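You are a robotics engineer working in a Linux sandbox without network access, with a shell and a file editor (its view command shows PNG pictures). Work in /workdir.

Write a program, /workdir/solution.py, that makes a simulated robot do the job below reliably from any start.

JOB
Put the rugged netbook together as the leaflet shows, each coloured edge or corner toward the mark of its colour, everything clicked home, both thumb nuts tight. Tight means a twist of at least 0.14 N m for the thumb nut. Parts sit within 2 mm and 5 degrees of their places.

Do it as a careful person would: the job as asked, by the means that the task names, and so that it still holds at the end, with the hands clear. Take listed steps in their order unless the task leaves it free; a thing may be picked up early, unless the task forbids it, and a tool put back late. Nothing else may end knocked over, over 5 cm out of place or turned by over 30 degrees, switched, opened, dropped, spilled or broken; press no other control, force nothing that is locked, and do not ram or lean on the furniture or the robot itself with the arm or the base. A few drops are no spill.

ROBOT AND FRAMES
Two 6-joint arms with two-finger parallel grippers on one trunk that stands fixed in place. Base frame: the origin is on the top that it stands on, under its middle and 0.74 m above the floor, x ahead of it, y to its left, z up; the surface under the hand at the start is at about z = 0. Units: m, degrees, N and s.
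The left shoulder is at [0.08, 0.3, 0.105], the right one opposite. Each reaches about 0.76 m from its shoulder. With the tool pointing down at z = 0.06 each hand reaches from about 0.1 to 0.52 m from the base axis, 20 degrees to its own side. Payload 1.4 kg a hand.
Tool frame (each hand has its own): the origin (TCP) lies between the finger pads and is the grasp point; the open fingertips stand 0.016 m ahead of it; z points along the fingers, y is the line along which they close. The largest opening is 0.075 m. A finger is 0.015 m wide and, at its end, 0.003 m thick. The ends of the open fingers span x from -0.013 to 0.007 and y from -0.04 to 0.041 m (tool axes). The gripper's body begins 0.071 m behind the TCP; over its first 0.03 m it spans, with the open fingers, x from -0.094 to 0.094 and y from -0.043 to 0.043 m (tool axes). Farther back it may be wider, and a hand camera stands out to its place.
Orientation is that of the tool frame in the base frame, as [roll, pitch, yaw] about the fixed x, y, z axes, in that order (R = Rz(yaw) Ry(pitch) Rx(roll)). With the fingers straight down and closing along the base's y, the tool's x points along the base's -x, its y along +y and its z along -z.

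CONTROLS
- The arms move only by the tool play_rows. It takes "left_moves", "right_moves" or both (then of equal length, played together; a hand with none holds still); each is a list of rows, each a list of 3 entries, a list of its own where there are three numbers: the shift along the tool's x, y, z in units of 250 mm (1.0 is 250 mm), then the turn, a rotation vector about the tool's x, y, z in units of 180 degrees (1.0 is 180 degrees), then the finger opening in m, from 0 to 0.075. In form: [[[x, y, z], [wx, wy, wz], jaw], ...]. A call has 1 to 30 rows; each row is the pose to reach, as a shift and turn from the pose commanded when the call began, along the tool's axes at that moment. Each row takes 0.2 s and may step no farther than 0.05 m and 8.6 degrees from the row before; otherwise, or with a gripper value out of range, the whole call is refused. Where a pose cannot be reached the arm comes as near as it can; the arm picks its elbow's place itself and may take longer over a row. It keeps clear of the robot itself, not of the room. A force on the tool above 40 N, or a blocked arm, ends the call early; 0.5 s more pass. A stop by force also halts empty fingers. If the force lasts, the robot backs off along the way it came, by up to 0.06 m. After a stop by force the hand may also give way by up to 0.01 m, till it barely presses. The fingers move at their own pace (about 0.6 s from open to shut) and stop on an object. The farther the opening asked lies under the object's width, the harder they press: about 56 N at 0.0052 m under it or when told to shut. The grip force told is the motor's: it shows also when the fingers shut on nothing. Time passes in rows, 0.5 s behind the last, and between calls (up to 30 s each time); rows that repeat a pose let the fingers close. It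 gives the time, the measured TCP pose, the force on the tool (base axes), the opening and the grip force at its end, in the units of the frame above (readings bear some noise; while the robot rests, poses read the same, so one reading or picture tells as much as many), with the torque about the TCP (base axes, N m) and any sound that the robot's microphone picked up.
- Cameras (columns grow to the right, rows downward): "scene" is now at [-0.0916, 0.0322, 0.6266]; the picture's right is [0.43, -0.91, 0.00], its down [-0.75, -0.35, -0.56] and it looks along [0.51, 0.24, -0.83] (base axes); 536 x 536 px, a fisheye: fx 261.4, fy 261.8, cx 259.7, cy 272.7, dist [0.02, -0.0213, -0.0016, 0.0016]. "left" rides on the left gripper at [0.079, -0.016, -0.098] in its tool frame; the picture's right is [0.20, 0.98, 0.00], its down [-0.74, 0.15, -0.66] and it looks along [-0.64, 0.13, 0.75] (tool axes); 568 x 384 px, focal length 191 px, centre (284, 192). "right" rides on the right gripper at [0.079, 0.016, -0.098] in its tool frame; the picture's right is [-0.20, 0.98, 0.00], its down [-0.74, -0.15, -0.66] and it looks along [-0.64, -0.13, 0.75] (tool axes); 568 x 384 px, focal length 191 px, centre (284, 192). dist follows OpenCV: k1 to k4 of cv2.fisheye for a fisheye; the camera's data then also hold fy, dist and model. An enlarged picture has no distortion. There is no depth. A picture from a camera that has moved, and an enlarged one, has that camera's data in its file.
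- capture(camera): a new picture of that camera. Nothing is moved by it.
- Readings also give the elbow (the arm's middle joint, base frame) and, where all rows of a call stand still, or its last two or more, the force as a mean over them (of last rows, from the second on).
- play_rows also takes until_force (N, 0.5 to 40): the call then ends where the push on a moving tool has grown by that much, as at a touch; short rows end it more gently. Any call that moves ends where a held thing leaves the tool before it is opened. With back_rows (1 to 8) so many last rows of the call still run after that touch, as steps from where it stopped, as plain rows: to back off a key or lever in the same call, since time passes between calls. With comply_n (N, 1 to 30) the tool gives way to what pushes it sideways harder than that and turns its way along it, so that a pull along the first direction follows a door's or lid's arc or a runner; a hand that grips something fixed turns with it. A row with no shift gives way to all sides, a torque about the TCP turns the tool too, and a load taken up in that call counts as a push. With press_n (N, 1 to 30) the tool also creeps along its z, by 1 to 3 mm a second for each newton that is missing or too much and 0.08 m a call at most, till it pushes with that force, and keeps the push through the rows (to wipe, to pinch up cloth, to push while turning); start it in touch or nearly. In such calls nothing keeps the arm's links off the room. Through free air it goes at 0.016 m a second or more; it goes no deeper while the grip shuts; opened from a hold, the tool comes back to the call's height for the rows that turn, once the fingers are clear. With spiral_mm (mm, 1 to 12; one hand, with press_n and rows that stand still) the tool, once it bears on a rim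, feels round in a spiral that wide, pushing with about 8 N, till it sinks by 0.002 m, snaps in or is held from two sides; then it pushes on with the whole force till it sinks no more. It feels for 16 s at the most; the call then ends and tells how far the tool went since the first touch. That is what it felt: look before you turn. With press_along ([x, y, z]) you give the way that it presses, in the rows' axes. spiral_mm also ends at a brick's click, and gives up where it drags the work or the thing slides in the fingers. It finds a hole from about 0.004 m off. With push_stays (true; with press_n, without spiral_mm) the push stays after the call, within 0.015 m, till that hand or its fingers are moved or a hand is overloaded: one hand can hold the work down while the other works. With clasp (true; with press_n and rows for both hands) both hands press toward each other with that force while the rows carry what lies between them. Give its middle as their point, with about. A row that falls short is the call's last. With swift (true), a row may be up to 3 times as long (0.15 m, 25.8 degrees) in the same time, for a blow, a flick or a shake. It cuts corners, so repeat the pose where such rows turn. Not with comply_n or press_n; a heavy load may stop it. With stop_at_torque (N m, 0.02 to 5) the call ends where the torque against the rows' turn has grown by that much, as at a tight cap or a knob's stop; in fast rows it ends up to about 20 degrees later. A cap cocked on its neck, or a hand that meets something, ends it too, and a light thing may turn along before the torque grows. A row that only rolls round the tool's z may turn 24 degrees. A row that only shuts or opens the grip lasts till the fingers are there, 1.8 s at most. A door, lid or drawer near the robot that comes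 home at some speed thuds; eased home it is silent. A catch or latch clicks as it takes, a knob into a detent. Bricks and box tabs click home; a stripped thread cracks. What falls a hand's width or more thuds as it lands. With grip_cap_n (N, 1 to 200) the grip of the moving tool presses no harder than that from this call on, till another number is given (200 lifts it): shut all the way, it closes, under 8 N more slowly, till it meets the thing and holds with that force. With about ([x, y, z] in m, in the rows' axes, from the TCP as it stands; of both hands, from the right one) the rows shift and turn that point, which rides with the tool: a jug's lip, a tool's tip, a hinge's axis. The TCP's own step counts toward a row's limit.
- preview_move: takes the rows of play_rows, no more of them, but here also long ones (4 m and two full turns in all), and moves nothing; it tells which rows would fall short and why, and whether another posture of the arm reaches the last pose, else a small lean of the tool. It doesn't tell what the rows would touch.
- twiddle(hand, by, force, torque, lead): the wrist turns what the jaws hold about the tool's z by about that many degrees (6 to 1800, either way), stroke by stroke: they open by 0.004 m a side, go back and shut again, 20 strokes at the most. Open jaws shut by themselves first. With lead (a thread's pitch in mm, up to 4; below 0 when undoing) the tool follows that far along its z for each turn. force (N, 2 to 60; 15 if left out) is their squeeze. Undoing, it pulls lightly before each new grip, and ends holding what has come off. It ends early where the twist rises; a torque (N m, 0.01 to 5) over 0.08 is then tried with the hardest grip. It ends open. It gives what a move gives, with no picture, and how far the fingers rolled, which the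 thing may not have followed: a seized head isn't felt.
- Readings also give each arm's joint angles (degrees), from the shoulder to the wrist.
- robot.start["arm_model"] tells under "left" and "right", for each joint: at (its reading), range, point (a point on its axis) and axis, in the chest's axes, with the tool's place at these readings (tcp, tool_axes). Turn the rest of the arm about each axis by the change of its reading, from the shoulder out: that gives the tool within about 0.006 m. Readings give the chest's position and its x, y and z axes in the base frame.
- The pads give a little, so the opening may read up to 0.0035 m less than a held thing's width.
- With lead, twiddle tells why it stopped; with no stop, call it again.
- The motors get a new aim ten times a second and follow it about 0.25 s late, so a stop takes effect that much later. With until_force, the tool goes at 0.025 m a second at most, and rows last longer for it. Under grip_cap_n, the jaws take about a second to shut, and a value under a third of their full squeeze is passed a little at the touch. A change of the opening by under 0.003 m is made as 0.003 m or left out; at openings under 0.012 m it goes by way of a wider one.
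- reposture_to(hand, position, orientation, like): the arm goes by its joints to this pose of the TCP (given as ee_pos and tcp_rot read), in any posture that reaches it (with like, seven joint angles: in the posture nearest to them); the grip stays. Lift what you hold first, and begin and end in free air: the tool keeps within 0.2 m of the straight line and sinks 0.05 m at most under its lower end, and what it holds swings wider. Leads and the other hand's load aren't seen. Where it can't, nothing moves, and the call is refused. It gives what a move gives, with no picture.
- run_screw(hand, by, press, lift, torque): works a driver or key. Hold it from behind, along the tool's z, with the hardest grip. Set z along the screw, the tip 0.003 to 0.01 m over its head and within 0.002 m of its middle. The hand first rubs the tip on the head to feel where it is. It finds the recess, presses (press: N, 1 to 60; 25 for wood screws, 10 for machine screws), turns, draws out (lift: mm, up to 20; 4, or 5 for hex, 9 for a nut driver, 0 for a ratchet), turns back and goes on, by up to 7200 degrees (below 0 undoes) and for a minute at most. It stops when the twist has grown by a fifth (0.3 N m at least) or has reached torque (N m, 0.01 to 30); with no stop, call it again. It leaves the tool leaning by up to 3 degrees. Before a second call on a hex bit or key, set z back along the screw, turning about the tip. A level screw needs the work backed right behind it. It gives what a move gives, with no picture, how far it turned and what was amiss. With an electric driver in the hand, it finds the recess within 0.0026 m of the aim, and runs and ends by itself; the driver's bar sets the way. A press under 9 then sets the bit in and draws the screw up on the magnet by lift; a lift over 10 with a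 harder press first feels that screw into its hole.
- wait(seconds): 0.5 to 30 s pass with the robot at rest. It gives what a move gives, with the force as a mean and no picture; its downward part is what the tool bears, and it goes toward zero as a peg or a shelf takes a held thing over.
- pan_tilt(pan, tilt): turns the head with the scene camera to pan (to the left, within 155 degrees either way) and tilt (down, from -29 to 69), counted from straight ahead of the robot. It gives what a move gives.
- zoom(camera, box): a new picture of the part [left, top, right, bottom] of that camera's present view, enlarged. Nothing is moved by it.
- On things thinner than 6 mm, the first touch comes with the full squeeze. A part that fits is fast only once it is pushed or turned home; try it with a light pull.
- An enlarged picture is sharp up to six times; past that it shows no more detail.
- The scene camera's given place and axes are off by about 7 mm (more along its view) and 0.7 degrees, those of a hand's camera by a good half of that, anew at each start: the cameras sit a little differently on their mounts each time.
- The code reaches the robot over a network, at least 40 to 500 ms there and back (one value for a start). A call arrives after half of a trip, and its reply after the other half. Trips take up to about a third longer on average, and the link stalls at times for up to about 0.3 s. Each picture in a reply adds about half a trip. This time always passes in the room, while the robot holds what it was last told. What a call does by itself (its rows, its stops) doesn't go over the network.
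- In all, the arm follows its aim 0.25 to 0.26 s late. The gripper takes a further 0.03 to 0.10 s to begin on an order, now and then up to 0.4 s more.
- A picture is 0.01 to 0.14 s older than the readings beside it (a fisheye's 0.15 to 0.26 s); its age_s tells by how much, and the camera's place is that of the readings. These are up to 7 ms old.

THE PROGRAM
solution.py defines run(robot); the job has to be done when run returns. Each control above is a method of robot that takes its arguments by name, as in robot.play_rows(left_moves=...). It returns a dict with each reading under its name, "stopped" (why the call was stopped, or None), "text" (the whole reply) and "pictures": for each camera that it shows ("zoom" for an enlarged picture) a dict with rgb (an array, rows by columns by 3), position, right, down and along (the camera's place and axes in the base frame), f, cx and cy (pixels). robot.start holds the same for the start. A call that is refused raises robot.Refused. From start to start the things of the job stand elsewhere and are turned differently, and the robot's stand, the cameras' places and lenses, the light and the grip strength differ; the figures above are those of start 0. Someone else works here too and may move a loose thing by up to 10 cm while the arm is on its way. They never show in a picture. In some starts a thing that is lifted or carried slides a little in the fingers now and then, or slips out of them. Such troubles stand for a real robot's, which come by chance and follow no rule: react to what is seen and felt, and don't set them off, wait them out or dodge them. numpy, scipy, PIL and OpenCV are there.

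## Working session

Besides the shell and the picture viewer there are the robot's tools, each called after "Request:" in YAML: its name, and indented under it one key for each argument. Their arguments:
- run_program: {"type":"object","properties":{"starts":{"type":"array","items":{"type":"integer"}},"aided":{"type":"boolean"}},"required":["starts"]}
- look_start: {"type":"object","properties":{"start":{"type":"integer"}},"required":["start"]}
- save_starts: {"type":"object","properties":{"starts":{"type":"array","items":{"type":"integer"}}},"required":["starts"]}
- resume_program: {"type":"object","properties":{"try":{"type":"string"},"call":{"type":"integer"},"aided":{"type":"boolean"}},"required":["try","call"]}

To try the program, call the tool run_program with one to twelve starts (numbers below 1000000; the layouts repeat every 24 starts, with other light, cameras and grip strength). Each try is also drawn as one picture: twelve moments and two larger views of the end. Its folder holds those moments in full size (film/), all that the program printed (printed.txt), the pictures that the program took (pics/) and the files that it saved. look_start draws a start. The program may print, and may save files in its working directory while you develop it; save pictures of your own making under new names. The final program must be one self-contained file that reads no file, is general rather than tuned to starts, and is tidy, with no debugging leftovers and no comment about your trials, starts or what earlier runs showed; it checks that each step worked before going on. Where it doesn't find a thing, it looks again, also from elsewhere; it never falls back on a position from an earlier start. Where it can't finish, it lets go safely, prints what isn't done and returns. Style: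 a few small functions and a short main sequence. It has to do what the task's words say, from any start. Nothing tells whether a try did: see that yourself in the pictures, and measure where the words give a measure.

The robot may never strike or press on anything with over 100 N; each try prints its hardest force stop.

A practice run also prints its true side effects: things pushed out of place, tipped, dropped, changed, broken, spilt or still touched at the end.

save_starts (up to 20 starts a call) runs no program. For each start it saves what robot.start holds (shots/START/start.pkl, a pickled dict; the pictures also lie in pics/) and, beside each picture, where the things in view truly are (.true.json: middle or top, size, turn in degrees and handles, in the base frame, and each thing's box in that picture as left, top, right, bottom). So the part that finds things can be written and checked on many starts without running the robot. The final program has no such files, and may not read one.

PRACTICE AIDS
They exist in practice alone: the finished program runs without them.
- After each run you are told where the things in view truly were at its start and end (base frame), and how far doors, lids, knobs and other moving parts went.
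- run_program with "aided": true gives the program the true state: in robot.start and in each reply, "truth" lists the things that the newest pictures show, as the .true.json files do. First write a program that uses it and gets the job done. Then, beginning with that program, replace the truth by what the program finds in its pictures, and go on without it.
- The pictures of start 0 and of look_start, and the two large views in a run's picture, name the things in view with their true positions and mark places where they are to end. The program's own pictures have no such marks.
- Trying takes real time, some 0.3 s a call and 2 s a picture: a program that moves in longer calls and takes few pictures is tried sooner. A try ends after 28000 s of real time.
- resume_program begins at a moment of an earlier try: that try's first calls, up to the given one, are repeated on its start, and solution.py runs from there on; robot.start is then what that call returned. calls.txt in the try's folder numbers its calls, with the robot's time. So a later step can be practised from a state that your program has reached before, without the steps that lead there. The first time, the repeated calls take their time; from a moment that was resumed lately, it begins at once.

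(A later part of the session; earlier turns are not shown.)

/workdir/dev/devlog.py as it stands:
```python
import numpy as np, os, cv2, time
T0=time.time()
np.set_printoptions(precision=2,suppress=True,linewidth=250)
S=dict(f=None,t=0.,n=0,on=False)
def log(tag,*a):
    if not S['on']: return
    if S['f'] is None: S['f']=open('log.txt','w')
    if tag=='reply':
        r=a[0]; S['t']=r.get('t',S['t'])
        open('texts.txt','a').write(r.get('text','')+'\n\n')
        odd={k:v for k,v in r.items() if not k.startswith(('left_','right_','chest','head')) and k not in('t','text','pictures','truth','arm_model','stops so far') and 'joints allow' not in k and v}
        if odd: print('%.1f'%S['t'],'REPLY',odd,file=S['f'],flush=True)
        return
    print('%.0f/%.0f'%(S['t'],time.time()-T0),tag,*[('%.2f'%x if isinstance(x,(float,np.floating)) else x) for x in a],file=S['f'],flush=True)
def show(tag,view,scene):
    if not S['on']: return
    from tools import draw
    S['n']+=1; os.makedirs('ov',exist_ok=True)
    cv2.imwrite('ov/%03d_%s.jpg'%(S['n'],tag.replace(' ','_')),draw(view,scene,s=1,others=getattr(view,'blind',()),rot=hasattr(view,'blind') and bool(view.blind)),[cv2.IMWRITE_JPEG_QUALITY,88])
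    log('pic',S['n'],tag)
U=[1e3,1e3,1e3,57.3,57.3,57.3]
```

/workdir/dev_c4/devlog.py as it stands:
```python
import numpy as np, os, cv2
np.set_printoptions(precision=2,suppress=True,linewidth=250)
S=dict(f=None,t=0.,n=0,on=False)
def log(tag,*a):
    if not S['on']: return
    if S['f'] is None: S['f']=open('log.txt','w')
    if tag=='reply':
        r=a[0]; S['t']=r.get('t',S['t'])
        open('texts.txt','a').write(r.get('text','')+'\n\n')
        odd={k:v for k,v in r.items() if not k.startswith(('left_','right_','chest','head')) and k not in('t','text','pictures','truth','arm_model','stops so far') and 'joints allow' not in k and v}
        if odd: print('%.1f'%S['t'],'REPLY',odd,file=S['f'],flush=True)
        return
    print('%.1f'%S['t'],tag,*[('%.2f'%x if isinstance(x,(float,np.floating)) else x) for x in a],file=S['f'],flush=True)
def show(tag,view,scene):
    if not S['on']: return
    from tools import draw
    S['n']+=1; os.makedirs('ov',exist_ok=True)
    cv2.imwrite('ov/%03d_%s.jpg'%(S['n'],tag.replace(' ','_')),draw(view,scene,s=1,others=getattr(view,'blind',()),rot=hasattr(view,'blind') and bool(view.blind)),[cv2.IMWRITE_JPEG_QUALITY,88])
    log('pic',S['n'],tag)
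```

```bash
cd /workdir; cat dev/arm.py
```

```text
from shapes import *
from devlog import log, show, U


# ---------------------------------------------------------------- the arms
# An arm's six angles: heading, upper arm, forearm and wrist pitch, wrist lean, roll. The hand's frame lies between
# the ends of the fingertips, with z up along the fingers, y along their closing line and the camera toward -x.

AXES = np.array([[0, 0, 1], [0, 1, 0], [0, 1, 0], [0, 1, 0], [1, 0, 0], [0, 0, 1]], float)
HAND_IN_TOOL = pose((1 * MM, 0, 16 * MM), np.diag([-1.0, 1, -1]))
STIFFNESS = np.array([80, 80, 80, 10, 10, 10])
PLAY = np.radians([0.32, 1.05, 0.9, 0.72, 0.86, 0.72])
WIDE, CRUISE, WRIST_TORQUE = 0.075, 0.065, 3.2
PARKED = np.radians([0, -40, 85, -135, 0, 0])
FOLD = np.radians(130)

# Balls round the gripper, the camera, its stalk and its line of sight: x, y, z in the hand's frame and radius.
GRIPPER = MM * np.array([[44, 0, 115, 62], [20, 30, 85, 30], [20, -30, 85, 30], [45, 0, 170, 45], [-79, 0, 114, 36],
                         [-45, 0, 160, 25], [-26, 0, 38, 3], [-52, 0, 76, 3]])


class Mishap(Exception):
    """A step didn't work."""


def ball_gap(balls, obstacles):
    """The least gap between the balls and the obstacles, which are (shape, pose) pairs."""
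    return min((shape.gaps(apply(inv(place), balls[:, :3])) - balls[:, 3]).min() for shape, place in obstacles)


class Chain:
    """The geometry of one arm."""

    def __init__(self, start, side):
        model, used = start['arm_model'][side], [0, 1, 3, 4, 5, 6]
        points, axes = np.array(model['point'])[used] + start['chest position'], np.array(model['axis'])[used]
        hand = pose(np.add(model['tcp'], start['chest position']), np.array(model['tool_axes']).T) @ HAND_IN_TOOL
        wrist = points[5] + axes[5] * (axes[5] @ (points[4] - points[5]))
        lengths = np.linalg.norm(np.diff([*points[1:4], wrist], axis=0), axis=1)
        self.links = np.array([[*points[0, :2], points[1, 2]], [np.linalg.norm((points[1] - points[0])[:2]), 0, 0],
                               UP * lengths[0], UP * lengths[1], -UP * lengths[2], 0 * UP, -apply(inv(hand), wrist)])
        self.rest = self.angles(hand)
        signs = np.sign((self.jacobian(self.rest)[3:].T * axes).sum(1))
        ranges = np.array(model['range'])[used] - np.array(model['at'])[used, None]
        self.limits = np.sort(self.rest[:, None] + signs[:, None] * np.radians(ranges)).T

    def frames(self, angles):
        steps = [pose(link, turn(axis * angle)) for link, axis, angle in zip(self.links, AXES, angles)]
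        return np.array(list(accumulate([*steps, pose(self.links[6])], np.matmul)))

    def hand(self, angles):
        return self.frames(angles)[-1]

    def jacobian(self, angles):
        frames = self.frames(angles)
        axes = (frames[:6, :3, :3] @ AXES[:, :, None])[:, :, 0]
        return np.c_[np.cross(axes, frames[6, :3, 3] - frames[:6, :3, 3]), axes].T

    def angles(self, hand):
        """The angles for one hand pose or an array of them; NaN where the arm is too short."""
        x, y, z = np.moveaxis(hand[..., :3, 3] - hand[..., :3, :3] @ self.links[6] - self.links[0], -1, 0)
        heading = np.arctan2(y, x)
        cos, sin = np.cos(heading)[..., None], np.sin(heading)[..., None]
        ahead, aside = cos * hand[..., 0, :3] + sin * hand[..., 1, :3], cos * hand[..., 1, :3] - sin * hand[..., 0, :3]
        pitch = np.arctan2(ahead[..., 2], hand[..., 2, 2])
        upper, fore, drop = self.links[2:5, 2]
        out, high = np.hypot(x, y) - self.links[1, 0] - drop * np.sin(pitch), z - drop * np.cos(pitch)
        bend = (out ** 2 + high ** 2 - upper ** 2 - fore ** 2) / (2 * upper * fore)
        elbow = np.arccos(np.where(np.abs(bend) < 1, bend, np.nan))
        shoulder = np.arctan2(out, high) - np.arctan2(fore * np.sin(elbow), upper + fore * np.cos(elbow))
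        return np.stack([heading, shoulder, elbow, pitch - shoulder - elbow, -np.arcsin(np.clip(aside[..., 2], -1, 1)),
                         np.arctan2(aside[..., 0], aside[..., 1])], -1)

    def room(self, angles):
        """How many degrees the angles keep from their limits and from folding the hand onto the upper arm."""
        spare = np.minimum(np.minimum(angles - self.limits[0], self.limits[1] - angles).min(-1), FOLD - angles[..., 2])
        return np.degrees(np.nan_to_num(spare, nan=-1))


class Arm:
    """One arm with its camera. Poses are the hand's true ones; angles are those that the motors read."""

    def __init__(self, robot, side, furniture):
        self.robot, self.side, self.chain, self.furniture = robot, side, Chain(robot.start, side), furniture
        self.offsets, self.gains, self.drift = np.zeros(6), np.ones(6), np.eye(4)
        self.play, self.sag = PLAY.copy(), np.zeros(6)
        self.jaw, self.held, self.grasp, self.clicked = WIDE, None, None, False
        self.base = flat(*self.chain.links[0, :2])
        self.inward = -np.sign(self.base[1, 3])
        self.ready = self.solve(self.base @ flat(0, 0, 0.1, 10 * self.inward) @ flat(0.28))
        self.read(robot.start)
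        self.command = self.angles
        self.mount = self.told_mount = inv(self.hand()) @ View(robot.start['pictures'][side]).told

    def read(self, reply):
        self.reply, self.width = reply, reply[self.side + '_width']
        log('reply', reply)
        self.clicked |= 'snap' in str(reply.get('heard'))
        rotation = Rotation.from_euler('xyz', reply[self.side + '_tcp_rot'], degrees=True).as_matrix()
        self.angles = self.chain.angles(pose(reply[self.side + '_ee_pos'], rotation) @ HAND_IN_TOOL)

    def bent(self, angles):
        return self.chain.rest + self.offsets + self.gains * (angles - self.chain.rest)

    def hand(self, angles=None):
        return self.drift @ self.chain.hand(self.bent(self.angles if angles is None else angles))

    def solve(self, hand):
        return self.chain.rest + (self.chain.angles(inv(self.drift) @ hand) - self.chain.rest - self.offsets) / self.gains

    def balls(self, angles, loaded=True):
        """Balls that enclose the forearm, the wrist and the gripper, and points on the fingers' ends and the load."""
        *_, elbow, wrist, lean, _, hand = self.drift @ self.chain.frames(self.bent(angles))
        links = np.r_[np.linspace(elbow[:3, 3], wrist[:3, 3], 5), [lean[:3, 3]]]
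        points = [[0, self.jaw / 2, 0], [0, -self.jaw / 2, 0]]
        if self.held and loaded:
            points = np.r_[points, apply(inv(self.grasp), self.held.shape.edges[::10, :3])]
        return np.r_[np.c_[links, np.full(6, 0.05)], np.c_[apply(hand, GRIPPER[:, :3]), GRIPPER[:, 3]],
                     np.c_[apply(hand, points), np.zeros(len(points))]]

    def send(self, commands, rests=2, **options):
        """Plays the commanded angles as rows."""
        steps = [self.command]
        for command in commands:
            command = np.clip(command, *(self.chain.limits + [[0.01], [-0.01]]))
            gap = between(self.chain.hand(steps[-1]), self.chain.hand(command))
            count = int(max(np.linalg.norm(gap[:3]) / 0.042, np.linalg.norm(gap[3:]) / 0.13)) + 1
            steps += list(np.linspace(steps[-1], command, count + 1)[1:])
        steps = steps[1:] + steps[-1:] * rests
        for first in range(0, len(steps), 30):
            origin = self.chain.hand(self.command) @ inv(HAND_IN_TOOL)
            moves = [between(origin, self.chain.hand(step) @ inv(HAND_IN_TOOL)) for step in steps[first:first + 30]]
            rows = [[(move[:3] / 0.25).tolist(), (move[3:] / np.pi).tolist(), float(self.jaw)] for move in moves]
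            self.read(self.robot.play_rows(**{self.side + '_moves': rows}, **options))
            self.command = steps[first:first + 30][-1]
            trouble = self.reply['stopped'] or next((key for key in self.reply if 'out of reach' in key), None)
            if trouble:
                self.resume()
                raise Mishap(f'the {self.side} arm was stopped: {trouble}')

    def resume(self):
        """Rises a little to a known command, after a call that the robot ended by itself."""
        self.command = self.reach(flat(z=0.01) @ self.hand())
        tool = self.chain.hand(self.command) @ inv(HAND_IN_TOOL)
        turned = Rotation.from_matrix(tool[:3, :3]).as_euler('xyz', degrees=True)
        self.read(self.robot.reposture_to(hand=self.side, position=tool[:3, 3].tolist(), orientation=turned.tolist()))

    def follow(self, path, rests=3, free=True):
        """Leads the joints through these angles, each commanded ahead by its friction; in free air it learns that."""
        at, commands, way = self.angles, [], np.zeros(6)
        for angles in path:
            moving = np.abs(angles - at) > np.radians(0.1)
            turned = np.where(moving, np.sign(angles - at), way)
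            if (turned != way).any() and len(path) > 1:
                commands.append(at + self.sag + turned * self.play * 0.8)
            at, way = np.where(moving, angles, at), turned
            commands.append(at + self.sag + way * self.play)
        before, easing = self.angles, free and rests >= 3
        self.send(commands + commands[-1:] * (rests - easing) + [at + self.sag] * easing, 0)
        log('move', self.side, int(easing), *[np.degrees(v).round(2).tolist() for v in (at, at - before, at - self.angles, way / 57.3, self.play, self.sag)])
        if easing:
            miss = np.clip(at - self.angles, -0.012, 0.012) * (np.abs(at - before) > 0.004)
            self.play = np.clip(self.play + 0.12 * way * miss, PLAY / 3, 2 * PLAY)
            self.sag = np.clip(self.sag + 0.15 * miss, -0.02, 0.02)

    def reach(self, hand):
        """The angles for this pose or, where a joint can't follow, for its place with the least lean in or out."""
        across = np.cross(unit((hand[:3, 3] - self.base[:3, 3]) * [1, 1, 0]), UP)
        leans = sorted(range(-20, 70), key=abs)
        angles = self.solve(np.array([pose(hand[:3, 3], turn(across * np.radians(lean)) @ hand[:3, :3]) for lean in leans]))
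        room = self.chain.room(angles * [1, 1, 1, 1, 1, 0])
        return angles[np.argmax(room > min(2, room.max() - 0.1))]

    def polar(self, angles):
        """The hand's bearing from the arm's base, its distance and height, its turn from that bearing and its lean."""
        hand = inv(self.base) @ self.hand(angles)
        x, y, z = hand[:3, 3]
        yaw, pitch, roll = Rotation.from_matrix(hand[:3, :3]).as_euler('ZYX')
        twist = angles[5] + (yaw - np.arctan2(y, x) - angles[5] + np.pi) % (2 * np.pi) - np.pi
        return np.array([np.arctan2(y, x), np.hypot(x, y), z, twist, pitch, roll])

    def passing(self, polar):
        """The angles for a pose on the way, raised so far that the hand and its load clear all that lies about."""
        bearing, distance, height, twist, pitch, roll = polar
        hand = self.base @ flat(yaw=np.degrees(bearing)) @ pose(
            (distance, 0, height), Rotation.from_euler('ZYX', [twist, pitch, roll]).as_matrix())
        for _ in range(2):
            balls = self.balls(self.reach(hand))
            hand[2, 3] += max(CRUISE - (balls[:, 2] - 0.7 * balls[:, 3]).min(), 0)
        return self.reach(hand)

    def route(self, first, last):
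        """A way between two postures that rises, swings over and comes down; and its gap to the furniture."""
        ends, best = [self.polar(first), self.polar(last)], (-np.inf, None)
        for farthest, extra in ((0.42, 0), (0.33, 0), (0.36, 0.05), (0.27, 0.03)):
            stops = ends[:]
            if best[1] or np.abs((ends[1] - ends[0]) * [1, 3, 0, 0.5, 0.5, 0.5]).max() > 0.2:
                inner = np.sort(self.inward * np.array([0.05, 1.15]))
                stops[1:1] = [np.r_[np.clip(bearing, *inner), np.clip(distance, 0.27, farthest), CRUISE + extra, rest]
                              for bearing, distance, _, *rest in ends]
            way = [self.passing(polar) for a, b in zip(stops, stops[1:]) for polar in np.linspace(
                a, b, int(np.abs((b - a) * [1.4, 4, 0, 1, 1, 1]).max() / 0.12) + 2)[1:]]
            way = [self.passing(ends[0]), *way]
            gap = ball_gap(np.concatenate([self.balls(angles) for angles in way]), self.furniture)
            if gap > best[0] + 2 * MM:
                best = gap, [*self.straight(first, way[0]), *way[1:], *self.straight(way[-1], last)]
            if gap > 0.01:
                break
        return best

    def straight(self, first, last, step=0.018):
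        """Angles along the straight line between two postures."""
        here, way = self.hand(first), between(self.hand(first), self.hand(last))
        count = int(np.linalg.norm(way[:3]) / step) + 1
        return [self.reach(nudge(here, way * k / count)) for k in range(1, count)] + [last]

    def travel(self, angles):
        if self.hand()[2, 3] > 0.25:
            self.follow([self.ready], rests=0)
        gap, way = self.route(self.angles, angles)
        log('route', gap * 1e3, len(way))
        self.follow(way)

    def park(self):
        """Folds the arm upward, out of the other arm's way and the scene camera's sight."""
        if self.hand()[2, 3] < 0.25:
            self.travel(self.ready)
            self.follow([PARKED], rests=0)

    def move(self, hand, rests=3, free=True):
        """Moves slowly along a straight line to this pose."""
        self.follow(self.straight(self.angles, self.reach(hand), 0.006), rests, free)

    def rise(self, height, rests=1):
        self.move(flat(z=height) @ self.hand(), rests, free=False)

    def swung(self, angles, height):
        """The angles with the shoulder alone turned so far that the hand is at this height."""
        angles = angles.copy()
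        for _ in range(3):
            angles[1] += (height - self.hand(angles)[2, 3]) / self.chain.jacobian(angles)[2, 1]
        return angles

    def lower(self, height):
        """Brings the hand to this height by the shoulder alone, which leaves the other joints held by their friction."""
        count = int(abs(height - self.hand()[2, 3]) / 0.005) + 1
        self.follow(np.linspace(self.angles, self.swung(self.angles, height), count + 1)[1:], free=False)

    def leverage(self, angles):
        """The lever with which an upright force on the fingertips works on the wrist."""
        return np.linalg.norm(self.chain.jacobian(angles)[2, 3:5])

    def press(self, *forces):
        """Loads the joints so that the resting hand presses straight down, with each force in turn till a click."""
        last = 0
        for force in np.unique(np.minimum(forces, WRIST_TORQUE / self.leverage(self.angles))):
            resting = self.angles + self.sag + self.play * [0, 1, 0, 0, 0, 0]
            load = -self.chain.jacobian(self.angles)[2] / STIFFNESS
            self.send([resting + load * step for step in np.linspace(last, force, int((force - last) / 5) + 2)[1:]])
            log('pressed', force, self.reply.get(self.side + '_mean force'), self.clicked, self.hand()[:3, 3] * 1e3)
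            last = force
            if self.clicked:
                break
        self.send(np.linspace(self.command, self.angles + self.sag, int(last / 12) + 2)[1:], rests=1)

    def grip(self, opening, **options):
        """Moves the fingers, with the strain taken off the joints."""
        self.jaw = min(opening, WIDE)
        self.send([self.angles + self.sag], **options)

    def look(self, points=None, margin=0.0):
        """A picture by the hand's camera, enlarged till it just holds the points with a margin round them."""
        lens = self.robot.start['pictures'][self.side]
        centre = half = middle = np.array([lens['cx'], lens['cy']])
        if points is not None:
            seen = apply(inv(self.hand() @ self.mount), points)
            corners = np.concatenate([(seen[:, :2] + k * margin) / np.maximum(seen[:, 2:], 0.02) for k in (1, -1)])
            corners = np.clip(centre + lens['f'] * corners, 0, 2 * centre)
            half = centre * np.clip((np.ptp(corners, axis=0) / (2 * centre)).max(), 0.2, 1)
            middle = np.clip((corners.min(0) + corners.max(0)) / 2, half, 2 * centre - half)
        if half[0] < 0.95 * centre[0]:
            reply = self.robot.zoom(camera=self.side, box=[*(middle - half).tolist(), *(middle + half).tolist()])
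        else:
            reply = self.robot.capture(camera=self.side)
        view = View(*reply['pictures'].values())
        self.angles = self.chain.angles(view.told @ inv(self.told_mount))
        view.place, view.blind = self.hand() @ self.mount, [(fingers(self.width), inv(self.mount))]
        return view
```

```bash
cd /workdir; cat dev/plan.py; cat dev/survey.py
```

```text
from arm import *


# ---------------------------------------------------------------- what goes where, and how it can be held

Kind = namedtuple('Kind', 'turns lever perch proud clicks grips')
Seat = namedtuple('Seat', 'kind place entry')
Hold = namedtuple('Hold', 'strain arm hand grasp width')

# For each kind of part: how many turns leave it looking the same; how far out its guides lie, how high it is laid out
# and how far above its seat the hand lets it go (mm); whether it clicks home; and its grips as x and height of the
# fingertips, the turn of the closing line from the part's y, and the width between the fingers.
KINDS = {
    'fan': Kind(2, 30, 0, 0, False, [(0, 2.5, 0, 50), (0, 2.5, 90, 50)]),
    'processor': Kind(1, 18, 12, 0, False, [(0, -1, 0, 35), (0, -1, 90, 35)]),
    'heat sink': Kind(1, 28, 3, 0, False, [(-4, -0.5, 0, 40.2)]),
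    'clip': Kind(2, 28, 12, 0, True, [(0, -1, 90, 65.8), (0, -0.7, 0, 10.8)]),
    'coin cell': Kind(24, 0, 12, 2, True, [(0, 0, 0, 20)]),
    'wireless card': Kind(1, 15, 12, 0, True, [(0, -1.2, 0, 26.9), (0, -1.2, 90, 30)]),
    'memory': Kind(1, 34, 12, 0, True, [(0, -1.2, 0, 29.9), (0, -1.2, 90, 67.8)]),
    'speaker': Kind(2, 24, 0, 0, False, [(0, 3.5, 0, 15.8), (0, 3.5, 90, 56)]),
    'inlet': Kind(1, 8, 0, 0, True, [(0, 6.2, 90, 13.8)]),
    'disk': Kind(1, 39, 0, 0, False, [(0, 2, 90, 54)]),
    'cover': Kind(1, 70, 0, 0, False, [(0, 4, 0, 13)]),
    'nut': Kind(24, 0, 0, 4, False, [(0, 2.5, 0, 19.6)]),
    'battery': Kind(1, 60, 0, 7, True, [(0, 13.5, 0, 47.4)]),
    'foot': Kind(24, 0, 0, 0, True, [(0, 3.5, 0, 18)]),
    'fingertips': Kind(24, 0, 0, 0, False, [(0, 0, 0, 0)]),
}

# The leaflet's order: the kind, its place in the netbook (mm and degrees) and the height at which its guides begin.
SEATS = [Seat(kind, flat(x * MM, y * MM, z * MM, yaw), entry * MM) for kind, x, y, z, yaw, entry in [
    ('fan', -77.9, 19.5, 0, 0, 7), ('processor', -16.05, 45.5, 2, 0, 4.7), ('heat sink', -16.05, 45.5, 5, 0, 14.4),
    ('clip', -16.05, 45.5, 11, 30.26, 14.4), ('coin cell', 33, 38.5, 2.45, 0, 6.2),
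    ('wireless card', -80.1, -26.5, 2, 0, 4.7), ('memory', -4.05, -1.5, 2, 0, 4.7), ('memory', -4.05, -45.5, 2, 0, 4.7),
    ('speaker', -78, -55.5, 0, 0, 8), ('speaker', 78, -55.5, 0, 0, 8), ('inlet', 92, 65.5, 0, 0, 4.7),
    ('disk', 80, 9.5, 0, 0, 4.7), ('cover', 0, 0, 15, 0, 25), *[('nut', x, y, 17, 0, 25) for x, y in STUDS],
    ('battery', 0, 108, -3, 0, 14.8), *[('foot', x, y, RIM, 0, 18.4) for x, y in PEGS]]]


@lru_cache(None)
def grasps(kind):
    """Hand poses in the part's frame with width and lean: each grip from both sides, leaning about the closing line."""
    return [(flat(x * MM, 0, z * MM, yaw + side) @ pose(rotation=turn([0, np.radians(lean), 0]))
             @ flat(-np.clip(lean / 25, -1, 1) * 5 * MM), width * MM, lean)
            for (x, z, yaw, width), side, lean in product(KINDS[kind].grips, (0, 180), range(-45, 46, 5))]


def finger_gap(hand, opening, things):
    """The least gap between the fingers and the things, which are (shape, pose) pairs."""
    own, gaps = fingers(round(min(opening, WIDE), 3)), [0.01]
    points = np.r_[own.edges[own.edges[:, 2] < 0.03][::2, :3], own.corners]
    for shape, place in things:
        relative = inv(place) @ hand
        if np.linalg.norm(relative[:2, 3]) < 0.08 + np.linalg.norm(shape.corners, axis=1).max():
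            gaps += [shape.gaps(apply(relative, points)).min(), own.gaps(apply(inv(relative), shape.corners)).min()]
    return min(gaps)


def widest(hand, width, things):
    """An opening of the fingers that shares the free space between the part and the things round it."""
    gap = finger_gap(hand, width + 3 * MM, things)
    return next((width + spare for spare in np.array([18, 13, 9, 6]) * MM
                 if finger_gap(hand, width + spare, things) > min(spare / 4, gap - 0.1 * MM)), width + 4 * MM)


def holds(arms, kind, place, things, spare, lift=0.0, among=None, near=None):
    """The easiest way for each arm and grasp to hold a part at this place, with the jaws opened by spare."""
    found, turns = {}, KINDS[kind].turns
    places = np.array([place @ flat(yaw=360 * k / turns) for k in range(turns)])
    for arm, (number, (grasp, width, lean)) in product(arms, enumerate(grasps(kind))):
        if among is not None and (arm.side, number) not in among:
            continue
        hands = places @ grasp
        angles = arm.solve(hands)
        room = np.minimum(arm.chain.room(angles), arm.chain.room(arm.solve(flat(z=0.02) @ hands)) + 2)
        strains = 6 / np.maximum(room, 1) + (lean / 15) ** 2 + np.maximum(0.8 - angles[:, 2], 0) * 4
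        if near:
            strains += np.abs(angles - arm.angles).max(1) if arm is near else 2
        for k in sorted(np.flatnonzero(room > 3), key=strains.__getitem__):
            balls = arm.balls(angles[k], loaded=False)[:-2]
            space = min(ball_gap(balls, arm.furniture), (balls[:, 2] - balls[:, 3]).min())
            gap = finger_gap(flat(z=lift) @ hands[k], width + spare, things) if space > 0 else 0
            if gap > 0.2 * MM and ball_gap(balls[balls[:, 3] > 0.01], things) > -5 * MM:
                crowding = 8 * MM / (gap + 2 * MM) + 0.01 / (space + 0.004)
                found[arm.side, number] = Hold(strains[k] + crowding, arm, hands[k], grasp, width)
                break
    return found


def reachable(hold):
    """Whether there is a clear way to the hold."""
    arm = hold.arm
    return arm.route(arm.ready, arm.solve(hold.hand))[0] > -2 * MM


def easiest(starts, ends):
    """The easiest pair of holds that share arm and grasp, with their strain first; or None."""
    pairs = sorted([(starts[key].strain + ends[key].strain, starts[key], ends[key]) for key in starts if key in ends],
                   key=lambda pair: pair[0])
    return next((pair for pair in pairs[:12] if reachable(pair[1])), None)
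from scipy.optimize import least_squares
from plan import *


# ---------------------------------------------------------------- the state of the job

class Part:
    def __init__(self, kind, place):
        self.kind, self.shape, self.place = kind, SHAPES[kind], place
        self.home, self.seated, self.clicked = place, False, False


class Job:
    """The arms, the furniture, the netbook with what is in it so far, and the parts that are still loose."""

    def __init__(self, robot):
        self.robot, self.furniture, self.head = robot, [(STANDS, np.eye(4))], np.eye(4)
        self.arms = [Arm(robot, side, self.furniture) for side in ('left', 'right')]
        self.netbook, self.built, self.mat, self.at_work = None, NETBOOK, None, None
        self.loose, self.todo, self.tried = [], SEATS[:], []

    def things(self, but=None):
        """All that lies on the bench, as (shape, pose) pairs."""
        return [(self.built, self.netbook), (FOAM, self.mat), *[(p.shape, p.place) for p in self.loose if p is not but]]

    def screens(self, but=None):
        """All that hides the mats."""
        return [*self.furniture, (HULL, self.netbook), *self.things(but)[2:]]

    def in_netbook(self, part):
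        return HULL.gaps(apply(inv(self.netbook), part.place[None, :3, 3]) * [1, 1, 0])[0] < 0

    def lacking(self, kind):
        return sum(seat.kind == kind for seat in self.todo) - sum(part.kind == kind for part in self.loose)

    def use(self, arm):
        """Clears the way for this arm; for None, both arms are parked."""
        for other in self.arms:
            if other is not arm:
                other.park()
        self.at_work = arm
        return arm

    def finish(self, seat, part):
        blocks = [(apply(seat.place, lower), apply(seat.place, upper), *rest) for lower, upper, *rest in part.shape.blocks]
        self.built = Shape(self.built.blocks + blocks, 2 * MM)
        self.loose.remove(part)
        self.tried.clear()
        self.todo = [other for other in self.todo if other is not seat]


def seen_from(view, things):
    return [*view.blind, *[(shape, inv(view.place) @ place) for shape, place in things]]


# ---------------------------------------------------------------- calibration

def find_fingers(arm):
    """Finds where the camera sits relative to the fingertips; returns the share of their edges that were seen."""
    arm.mount = arm.told_mount
    view, guess = arm.look([arm.hand()[:3, 3] + 0.012 * UP], 0.04), inv(arm.mount)
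    fits = [fit([view], fingers(arm.width), guess, spread(5, 0.4), reaches=(6, 4, 3, 2, 1, 0.6), start=guess @ pose(shift))
            for shift in product((-8 * MM, -3 * MM, 3 * MM, 8 * MM), repeat=3)]
    tips, share, _ = max(fits, key=lambda found: found[1])
    arm.mount = inv(tips)
    log('fingers', share, arm.mount[:3, 3] * 1e3)
    return share


def viewpoints(arm, netbook, count):
    """Varied postures from which the camera overlooks the netbook."""
    found = []
    for x, y, yaw, lean in product(np.arange(0.18, 0.39, 0.04), np.arange(-0.24, 0.25, 0.04), range(-180, 180, 30), (0, -15)):
        hand = flat(x, netbook[1, 3] + y, 0.08, yaw) @ pose(rotation=turn([0, np.radians(lean), 0]))
        seen, angles = apply(inv(hand @ arm.mount), netbook[:3, 3]), arm.solve(hand)
        if (arm.chain.room(angles) > 3 and seen[2] > 0.85 * np.linalg.norm(seen) and arm.inward * hand[1, 3] < 0.1
                and ball_gap(arm.balls(angles), arm.furniture) > 0.02):
            found.append((seen[2], angles))
    nearest = min(distance for distance, _ in found)
    found = np.array([angles for distance, angles in found if distance < nearest + 0.1])
    chosen = [found[np.abs(found - arm.ready).max(1).argmin()]]
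    while len(chosen) < count:
        gaps = np.linalg.norm((found[:, None] - chosen) * [1, 1.5, 1.5, 2, 2, 0.6], axis=2).min(1)
        chosen.append(found[gaps.argmax()])
    return sorted(chosen, key=lambda angles: angles[5])


def sight_netbook(job, view, radius, yaws):
    """Finds the netbook in a view whose place is known only roughly: its pose there, share and covariance."""
    for drop in (0, 0.012, -0.012):
        _, guess = search(view, job.built, inv(view.place) @ job.netbook @ flat(z=drop), radius, yaws, view.blind)
        found = fit([view], job.built, guess, spread(10, 3), view.blind, reaches=(10, 8, 6, 4, 2, 1, 1))
        if found[1] > 0.75:
            break
    log('sight', found[1])
    return found


def calibrate(job):
    """Looks at the netbook from several postures, and fits the joints' errors and the netbook's place to that."""
    sightings, rough = [], job.netbook
    for arm in job.arms:
        for angles in viewpoints(job.use(arm), rough, 4):
            arm.travel(angles)
            found = sight_netbook(job, arm.look(), 0.05, range(-9, 10, 3))
            sightings += [(arm, arm.angles, *found)] * bool(found[1] > 0.65)
        if sum(sighting[0] is arm for sighting in sightings) < 2:
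            raise Mishap(f"the {arm.side} camera doesn't see the netbook")

    def adopt(values):
        for arm, errors in zip(job.arms, values[3:].reshape(2, 2, 6)):
            arm.offsets, arm.gains = errors[0] * np.radians(1.5), 1 + errors[1] * 0.012
        job.netbook = rough @ flat(*values[:2] * 0.03, 0, values[2] * 3)

    def misses(values):
        adopt(values)
        return np.concatenate([values, *[
            np.linalg.solve(np.linalg.cholesky(covariance + np.diag(spread(0.4, 0.12) ** 2)),
                            between(seen, inv(arm.hand(angles) @ arm.mount) @ job.netbook))
            for arm, angles, seen, _, covariance in sightings]])

    adopt(least_squares(misses, np.zeros(27), loss='soft_l1', f_scale=2, max_nfev=25).x)
    log('N', job.netbook[:3, 3] * 1e3, yaw_of(job.netbook), between(rough, job.netbook) * U)


# ---------------------------------------------------------------- surveying the bench

TILES = [(-53, 48), (-16, 42), (23, 43), (59, 48), (27, 69), (-25, 69)]


def head_look(job, pan, tilt, half=90):
    """An enlarged picture of the middle of the scene camera's view."""
    job.robot.pan_tilt(pan=float(pan), tilt=float(tilt))
    job.robot.wait(seconds=0.5)
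    x, y = (job.robot.start['pictures']['scene'][key] for key in ('cx', 'cy'))
    view = View(*job.robot.zoom(camera='scene', box=[x - half, y - half, x + half, y + half])['pictures'].values())
    view.place, view.blind = view.told @ job.head, []
    return view


def head_sighting(job, radius, yaws):
    """Aims the scene camera at the netbook; returns the view and the netbook's pose in it."""
    x, y, z = job.netbook[:3, 3] - [-0.08, 0, 0.63]
    view = head_look(job, np.degrees(np.arctan2(y, x)), np.degrees(np.arctan2(-z, np.hypot(x, y))), 60 + 300 * radius)
    seen, share, _ = sight_netbook(job, view, radius, yaws)
    if share < 0.5:
        raise Mishap("the netbook isn't seen")
    return view, seen


def find_netbook(job, radius):
    view, seen = head_sighting(job, radius, range(-32, 33, 4))
    found = view.place @ seen
    job.netbook = flat(*found[:2, 3], BOARD_HEIGHT, yaw_of(found))


def patches(grid, mask, rows, columns):
    """The grid's points in each sizeable patch that is left when the mask is opened by such a rectangle."""
    opened = cv2.morphologyEx(mask.astype(np.uint8), cv2.MORPH_OPEN, np.ones((rows, columns)), borderValue=0)
    labels = cv2.connectedComponents(opened)[1]
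    found = [grid[labels == k] for k, size in enumerate(np.bincount(labels.ravel())) if k and size > 600]
    if not found:
        raise Mishap("the bench isn't made out")
    return found


def find_furniture(job, views):
    """Finds the bench's edges with what stands beyond them, the leaflet and the pink mat."""
    grid = plane_grid(flat(0.42, 0.05), (0.46, 0.82), 4 * MM, 0)
    rgb, nearness = np.zeros(grid.shape, np.float32), np.zeros(grid.shape[:2])
    for view in views:
        points = apply(inv(view.place), grid)
        central = unit(points)[..., 2] * view.holds(view.pixels(points))
        better = central > nearness
        rgb[better], nearness[better] = view.colours(view.pixels(points))[better], central[better]
    found = cv2.medianBlur(balanced(rgb, nearness > 0), 5)
    blue, pink = near_hue(found, BLUE, 0.17) & (nearness > 0), near_hue(found, PINK, 0.14)
    bench = np.concatenate(patches(grid, blue, 5, 5))
    (_, right, _), (far, left, _) = np.percentile(bench, [0.05, 99.95], axis=0) / MM
    rest = ~blue & (grid[..., 0] < far * MM) & (grid[..., 1] > right * MM) & (grid[..., 1] < left * MM)
    sheet = max(patches(grid, rest, 81, 21), key=lambda points: points[:, 0].max())
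    edge = sheet[sheet[:, 0] < sheet[:, 0].min() + 0.03]
    (x, y), _, yaw = cv2.minAreaRect(max(patches(grid, pink, 3, 3), key=len)[:, :2].astype(np.float32))
    job.mat = flat(x, y, 0, (yaw + 45) % 90 - 45)
    room = Shape([slab(*sides, -50, top, GREY, False) for *sides, top in [
        (-200, 1000, -1000, right - 20, 900), (far + 15, 1000, -1000, 1000, 900), (-200, 1000, left + 60, 1000, 300),
        (-200, 1000, -1000, right, 3), (far, 1000, -1000, 1000, 3), (-200, 1000, left, 1000, 3), (-400, -60, -1000, 1000, 3)]])
    job.furniture[1:] = [(room, np.eye(4)), (LEAFLET, flat(sheet[:, 0].min(), edge[:, 1].mean()))]
    log('furniture', far, left, right, job.furniture[2][1][:2, 3] * 1e3, job.mat[:2, 3] * 1e3, yaw_of(job.mat))


def blots(view, hidden):
    """The middle, length and breadth of each patch on the bench that differs from the mats."""
    grid = plane_grid(inv(view.place) @ flat(0.36, 0.07), (0.42, 0.72), 2 * MM, 6 * MM)
    found, _ = rectify(view, grid, seen_from(view, hidden))
    mask = cv2.morphologyEx((np.linalg.norm(found, axis=2) > 0.22).astype(np.uint8), cv2.MORPH_CLOSE, np.ones((2, 2)))
    for outline in cv2.findContours(mask, cv2.RETR_EXTERNAL, cv2.CHAIN_APPROX_SIMPLE)[0]:
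        (column, row), sides, _ = cv2.minAreaRect(outline)
        if cv2.contourArea(outline) > 15 and min(sides) > 3:
            yield flat(0.36, 0.07) @ flat(*(np.array([column, row]) - np.array(grid.shape[1::-1]) // 2) * 2 * MM), \
                np.sort(sides) * 2 * MM


def identify(job, view, kind, middle, radius, hidden):
    """Fits a part of this kind near the middle of a blot; returns it with a rating, which is 0 where it doesn't fit."""
    shape, others, (turns, _, perch, *_) = SHAPES[kind], seen_from(view, hidden), KINDS[kind]
    on_mat = PINK_MAT.gaps(apply(inv(job.mat), middle[None, :3, 3]))[0] < MM
    guess = inv(view.place) @ middle @ flat(z=perch * MM if on_mat else 0)
    radius += np.linalg.norm(shape.corners.min(0)[:2] + shape.corners.max(0)[:2]) / 2
    _, guess = search(view, shape, guess, radius, range(0, 360 // turns if turns < 3 else 1, 10), others)
    place, share, _ = fit([view], shape, guess, spread((5, 5, 0.1), (0.1, 0.1, 5)), others, reaches=(6, 4, 3, 2))
    alike, _ = search(view, shape, place, 2 * MM, [0], others)
    log('cand', kind, float(alike), share, (view.place @ place)[:2, 3] * 1e3, yaw_of(view.place @ place))
    rating = alike + share / 2 - 0.2 * (perch == 0 if on_mat else perch > 5)
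    return rating * (alike > 0.6 and share > 0.45), Part(kind, view.place @ place)


def find_parts(job, views):
    """Adds the lacking parts that the views show on the bench: first those that lie free, then those that don't."""
    for free in (True, False):
        hidden, found = job.screens(), []
        wanted = {kind: np.sort(np.ptp(SHAPES[kind].corners, axis=0)[:2]) for kind in SHAPES if job.lacking(kind) > 0}
        for view in views if wanted else []:
            for middle, sides in blots(view, hidden):
                nearness = [unit(apply(inv(other.place), middle[:3, 3]))[2] for other in (view, *views)]
                for kind, size in wanted.items():
                    fitting = (sides > 0.7 * size).all() and (sides < 1.1 * size + 0.018).all()
                    if fitting and nearness[0] > max(nearness) - 0.02 if free else (sides > 0.4 * size).all():
                        found.append(identify(job, view, kind, middle, abs(sides[1] - size[1]) / 2 + 0.012, hidden))
        for rating, part in sorted(found, key=lambda pair: -pair[0]):
            taken = ball_gap(np.r_[part.place[:3, 3], 0.008][None], job.things()[1:]) < 0
            if rating > 1.08 and job.lacking(part.kind) > 0 and not taken:
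                job.loose.append(part)
                log('found', part.kind, rating, part.place[:3, 3] * 1e3, yaw_of(part.place))


def outlook(arm, target):
    """The posture that gives the hand's camera the best sight of a point on the bench, or None."""
    hands = [arm.base @ flat(yaw=bearing) @ flat(distance, 0, 0.11, twist) @ pose(rotation=turn([0, np.radians(lean), 0]))
             for bearing, distance, twist, lean in product(range(-84, 85, 12), (0.22, 0.29, 0.36), range(-90, 91, 30),
                                                           (0, -15, -30))]
    seen = np.array([apply(inv(hand @ arm.mount), target) for hand in hands])
    for k in np.argsort(np.linalg.norm(unit(seen) - [0, -0.3, 0.95], axis=1) + 2 * np.abs(seen[:, 2] - 0.25))[:300]:
        angles, eye = arm.solve(hands[k]), (hands[k] @ arm.mount)[:3, 3]
        sight = np.c_[np.linspace(eye, target + 0.01 * UP, 30), np.zeros(30)]
        if arm.chain.room(angles) > 3 and ball_gap(np.r_[arm.balls(angles), sight], arm.furniture) > 5 * MM:
            if arm.route(arm.ready, angles)[0] > 5 * MM:
                return angles


def sweep(job):
    """Goes over the bench with the hands' cameras while parts are lacking, beginning where the head sees least."""
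    targets = [(0.14, 0.56), *apply(job.furniture[2][1], [[0.1, 0.28, 0], [0.1, -0.28, 0]])[:, :2], (0.14, -0.4),
               (0.4, 0.56), (0.22, 0.36), (0.46, 0.25), (0.46, 0), (0.5, -0.3), (0.28, -0.18), (0.14, 0.05)]
    for x, y in targets:
        if any(job.lacking(kind) > 0 for kind in SHAPES):
            arm, target = job.arms[int(y < 0)], np.array([x, y, 0])
            arm.jaw, arm.drift = WIDE, np.eye(4)
            if (angles := outlook(arm, target)) is not None:
                job.use(arm).travel(angles)
                view = arm.look([target], 0.18)
                find_parts(job, [view])
                log('sweep', x, y, [kind for kind in SHAPES if job.lacking(kind)])
                show('sweep', view, seen_from(view, job.things()[2:]))
```

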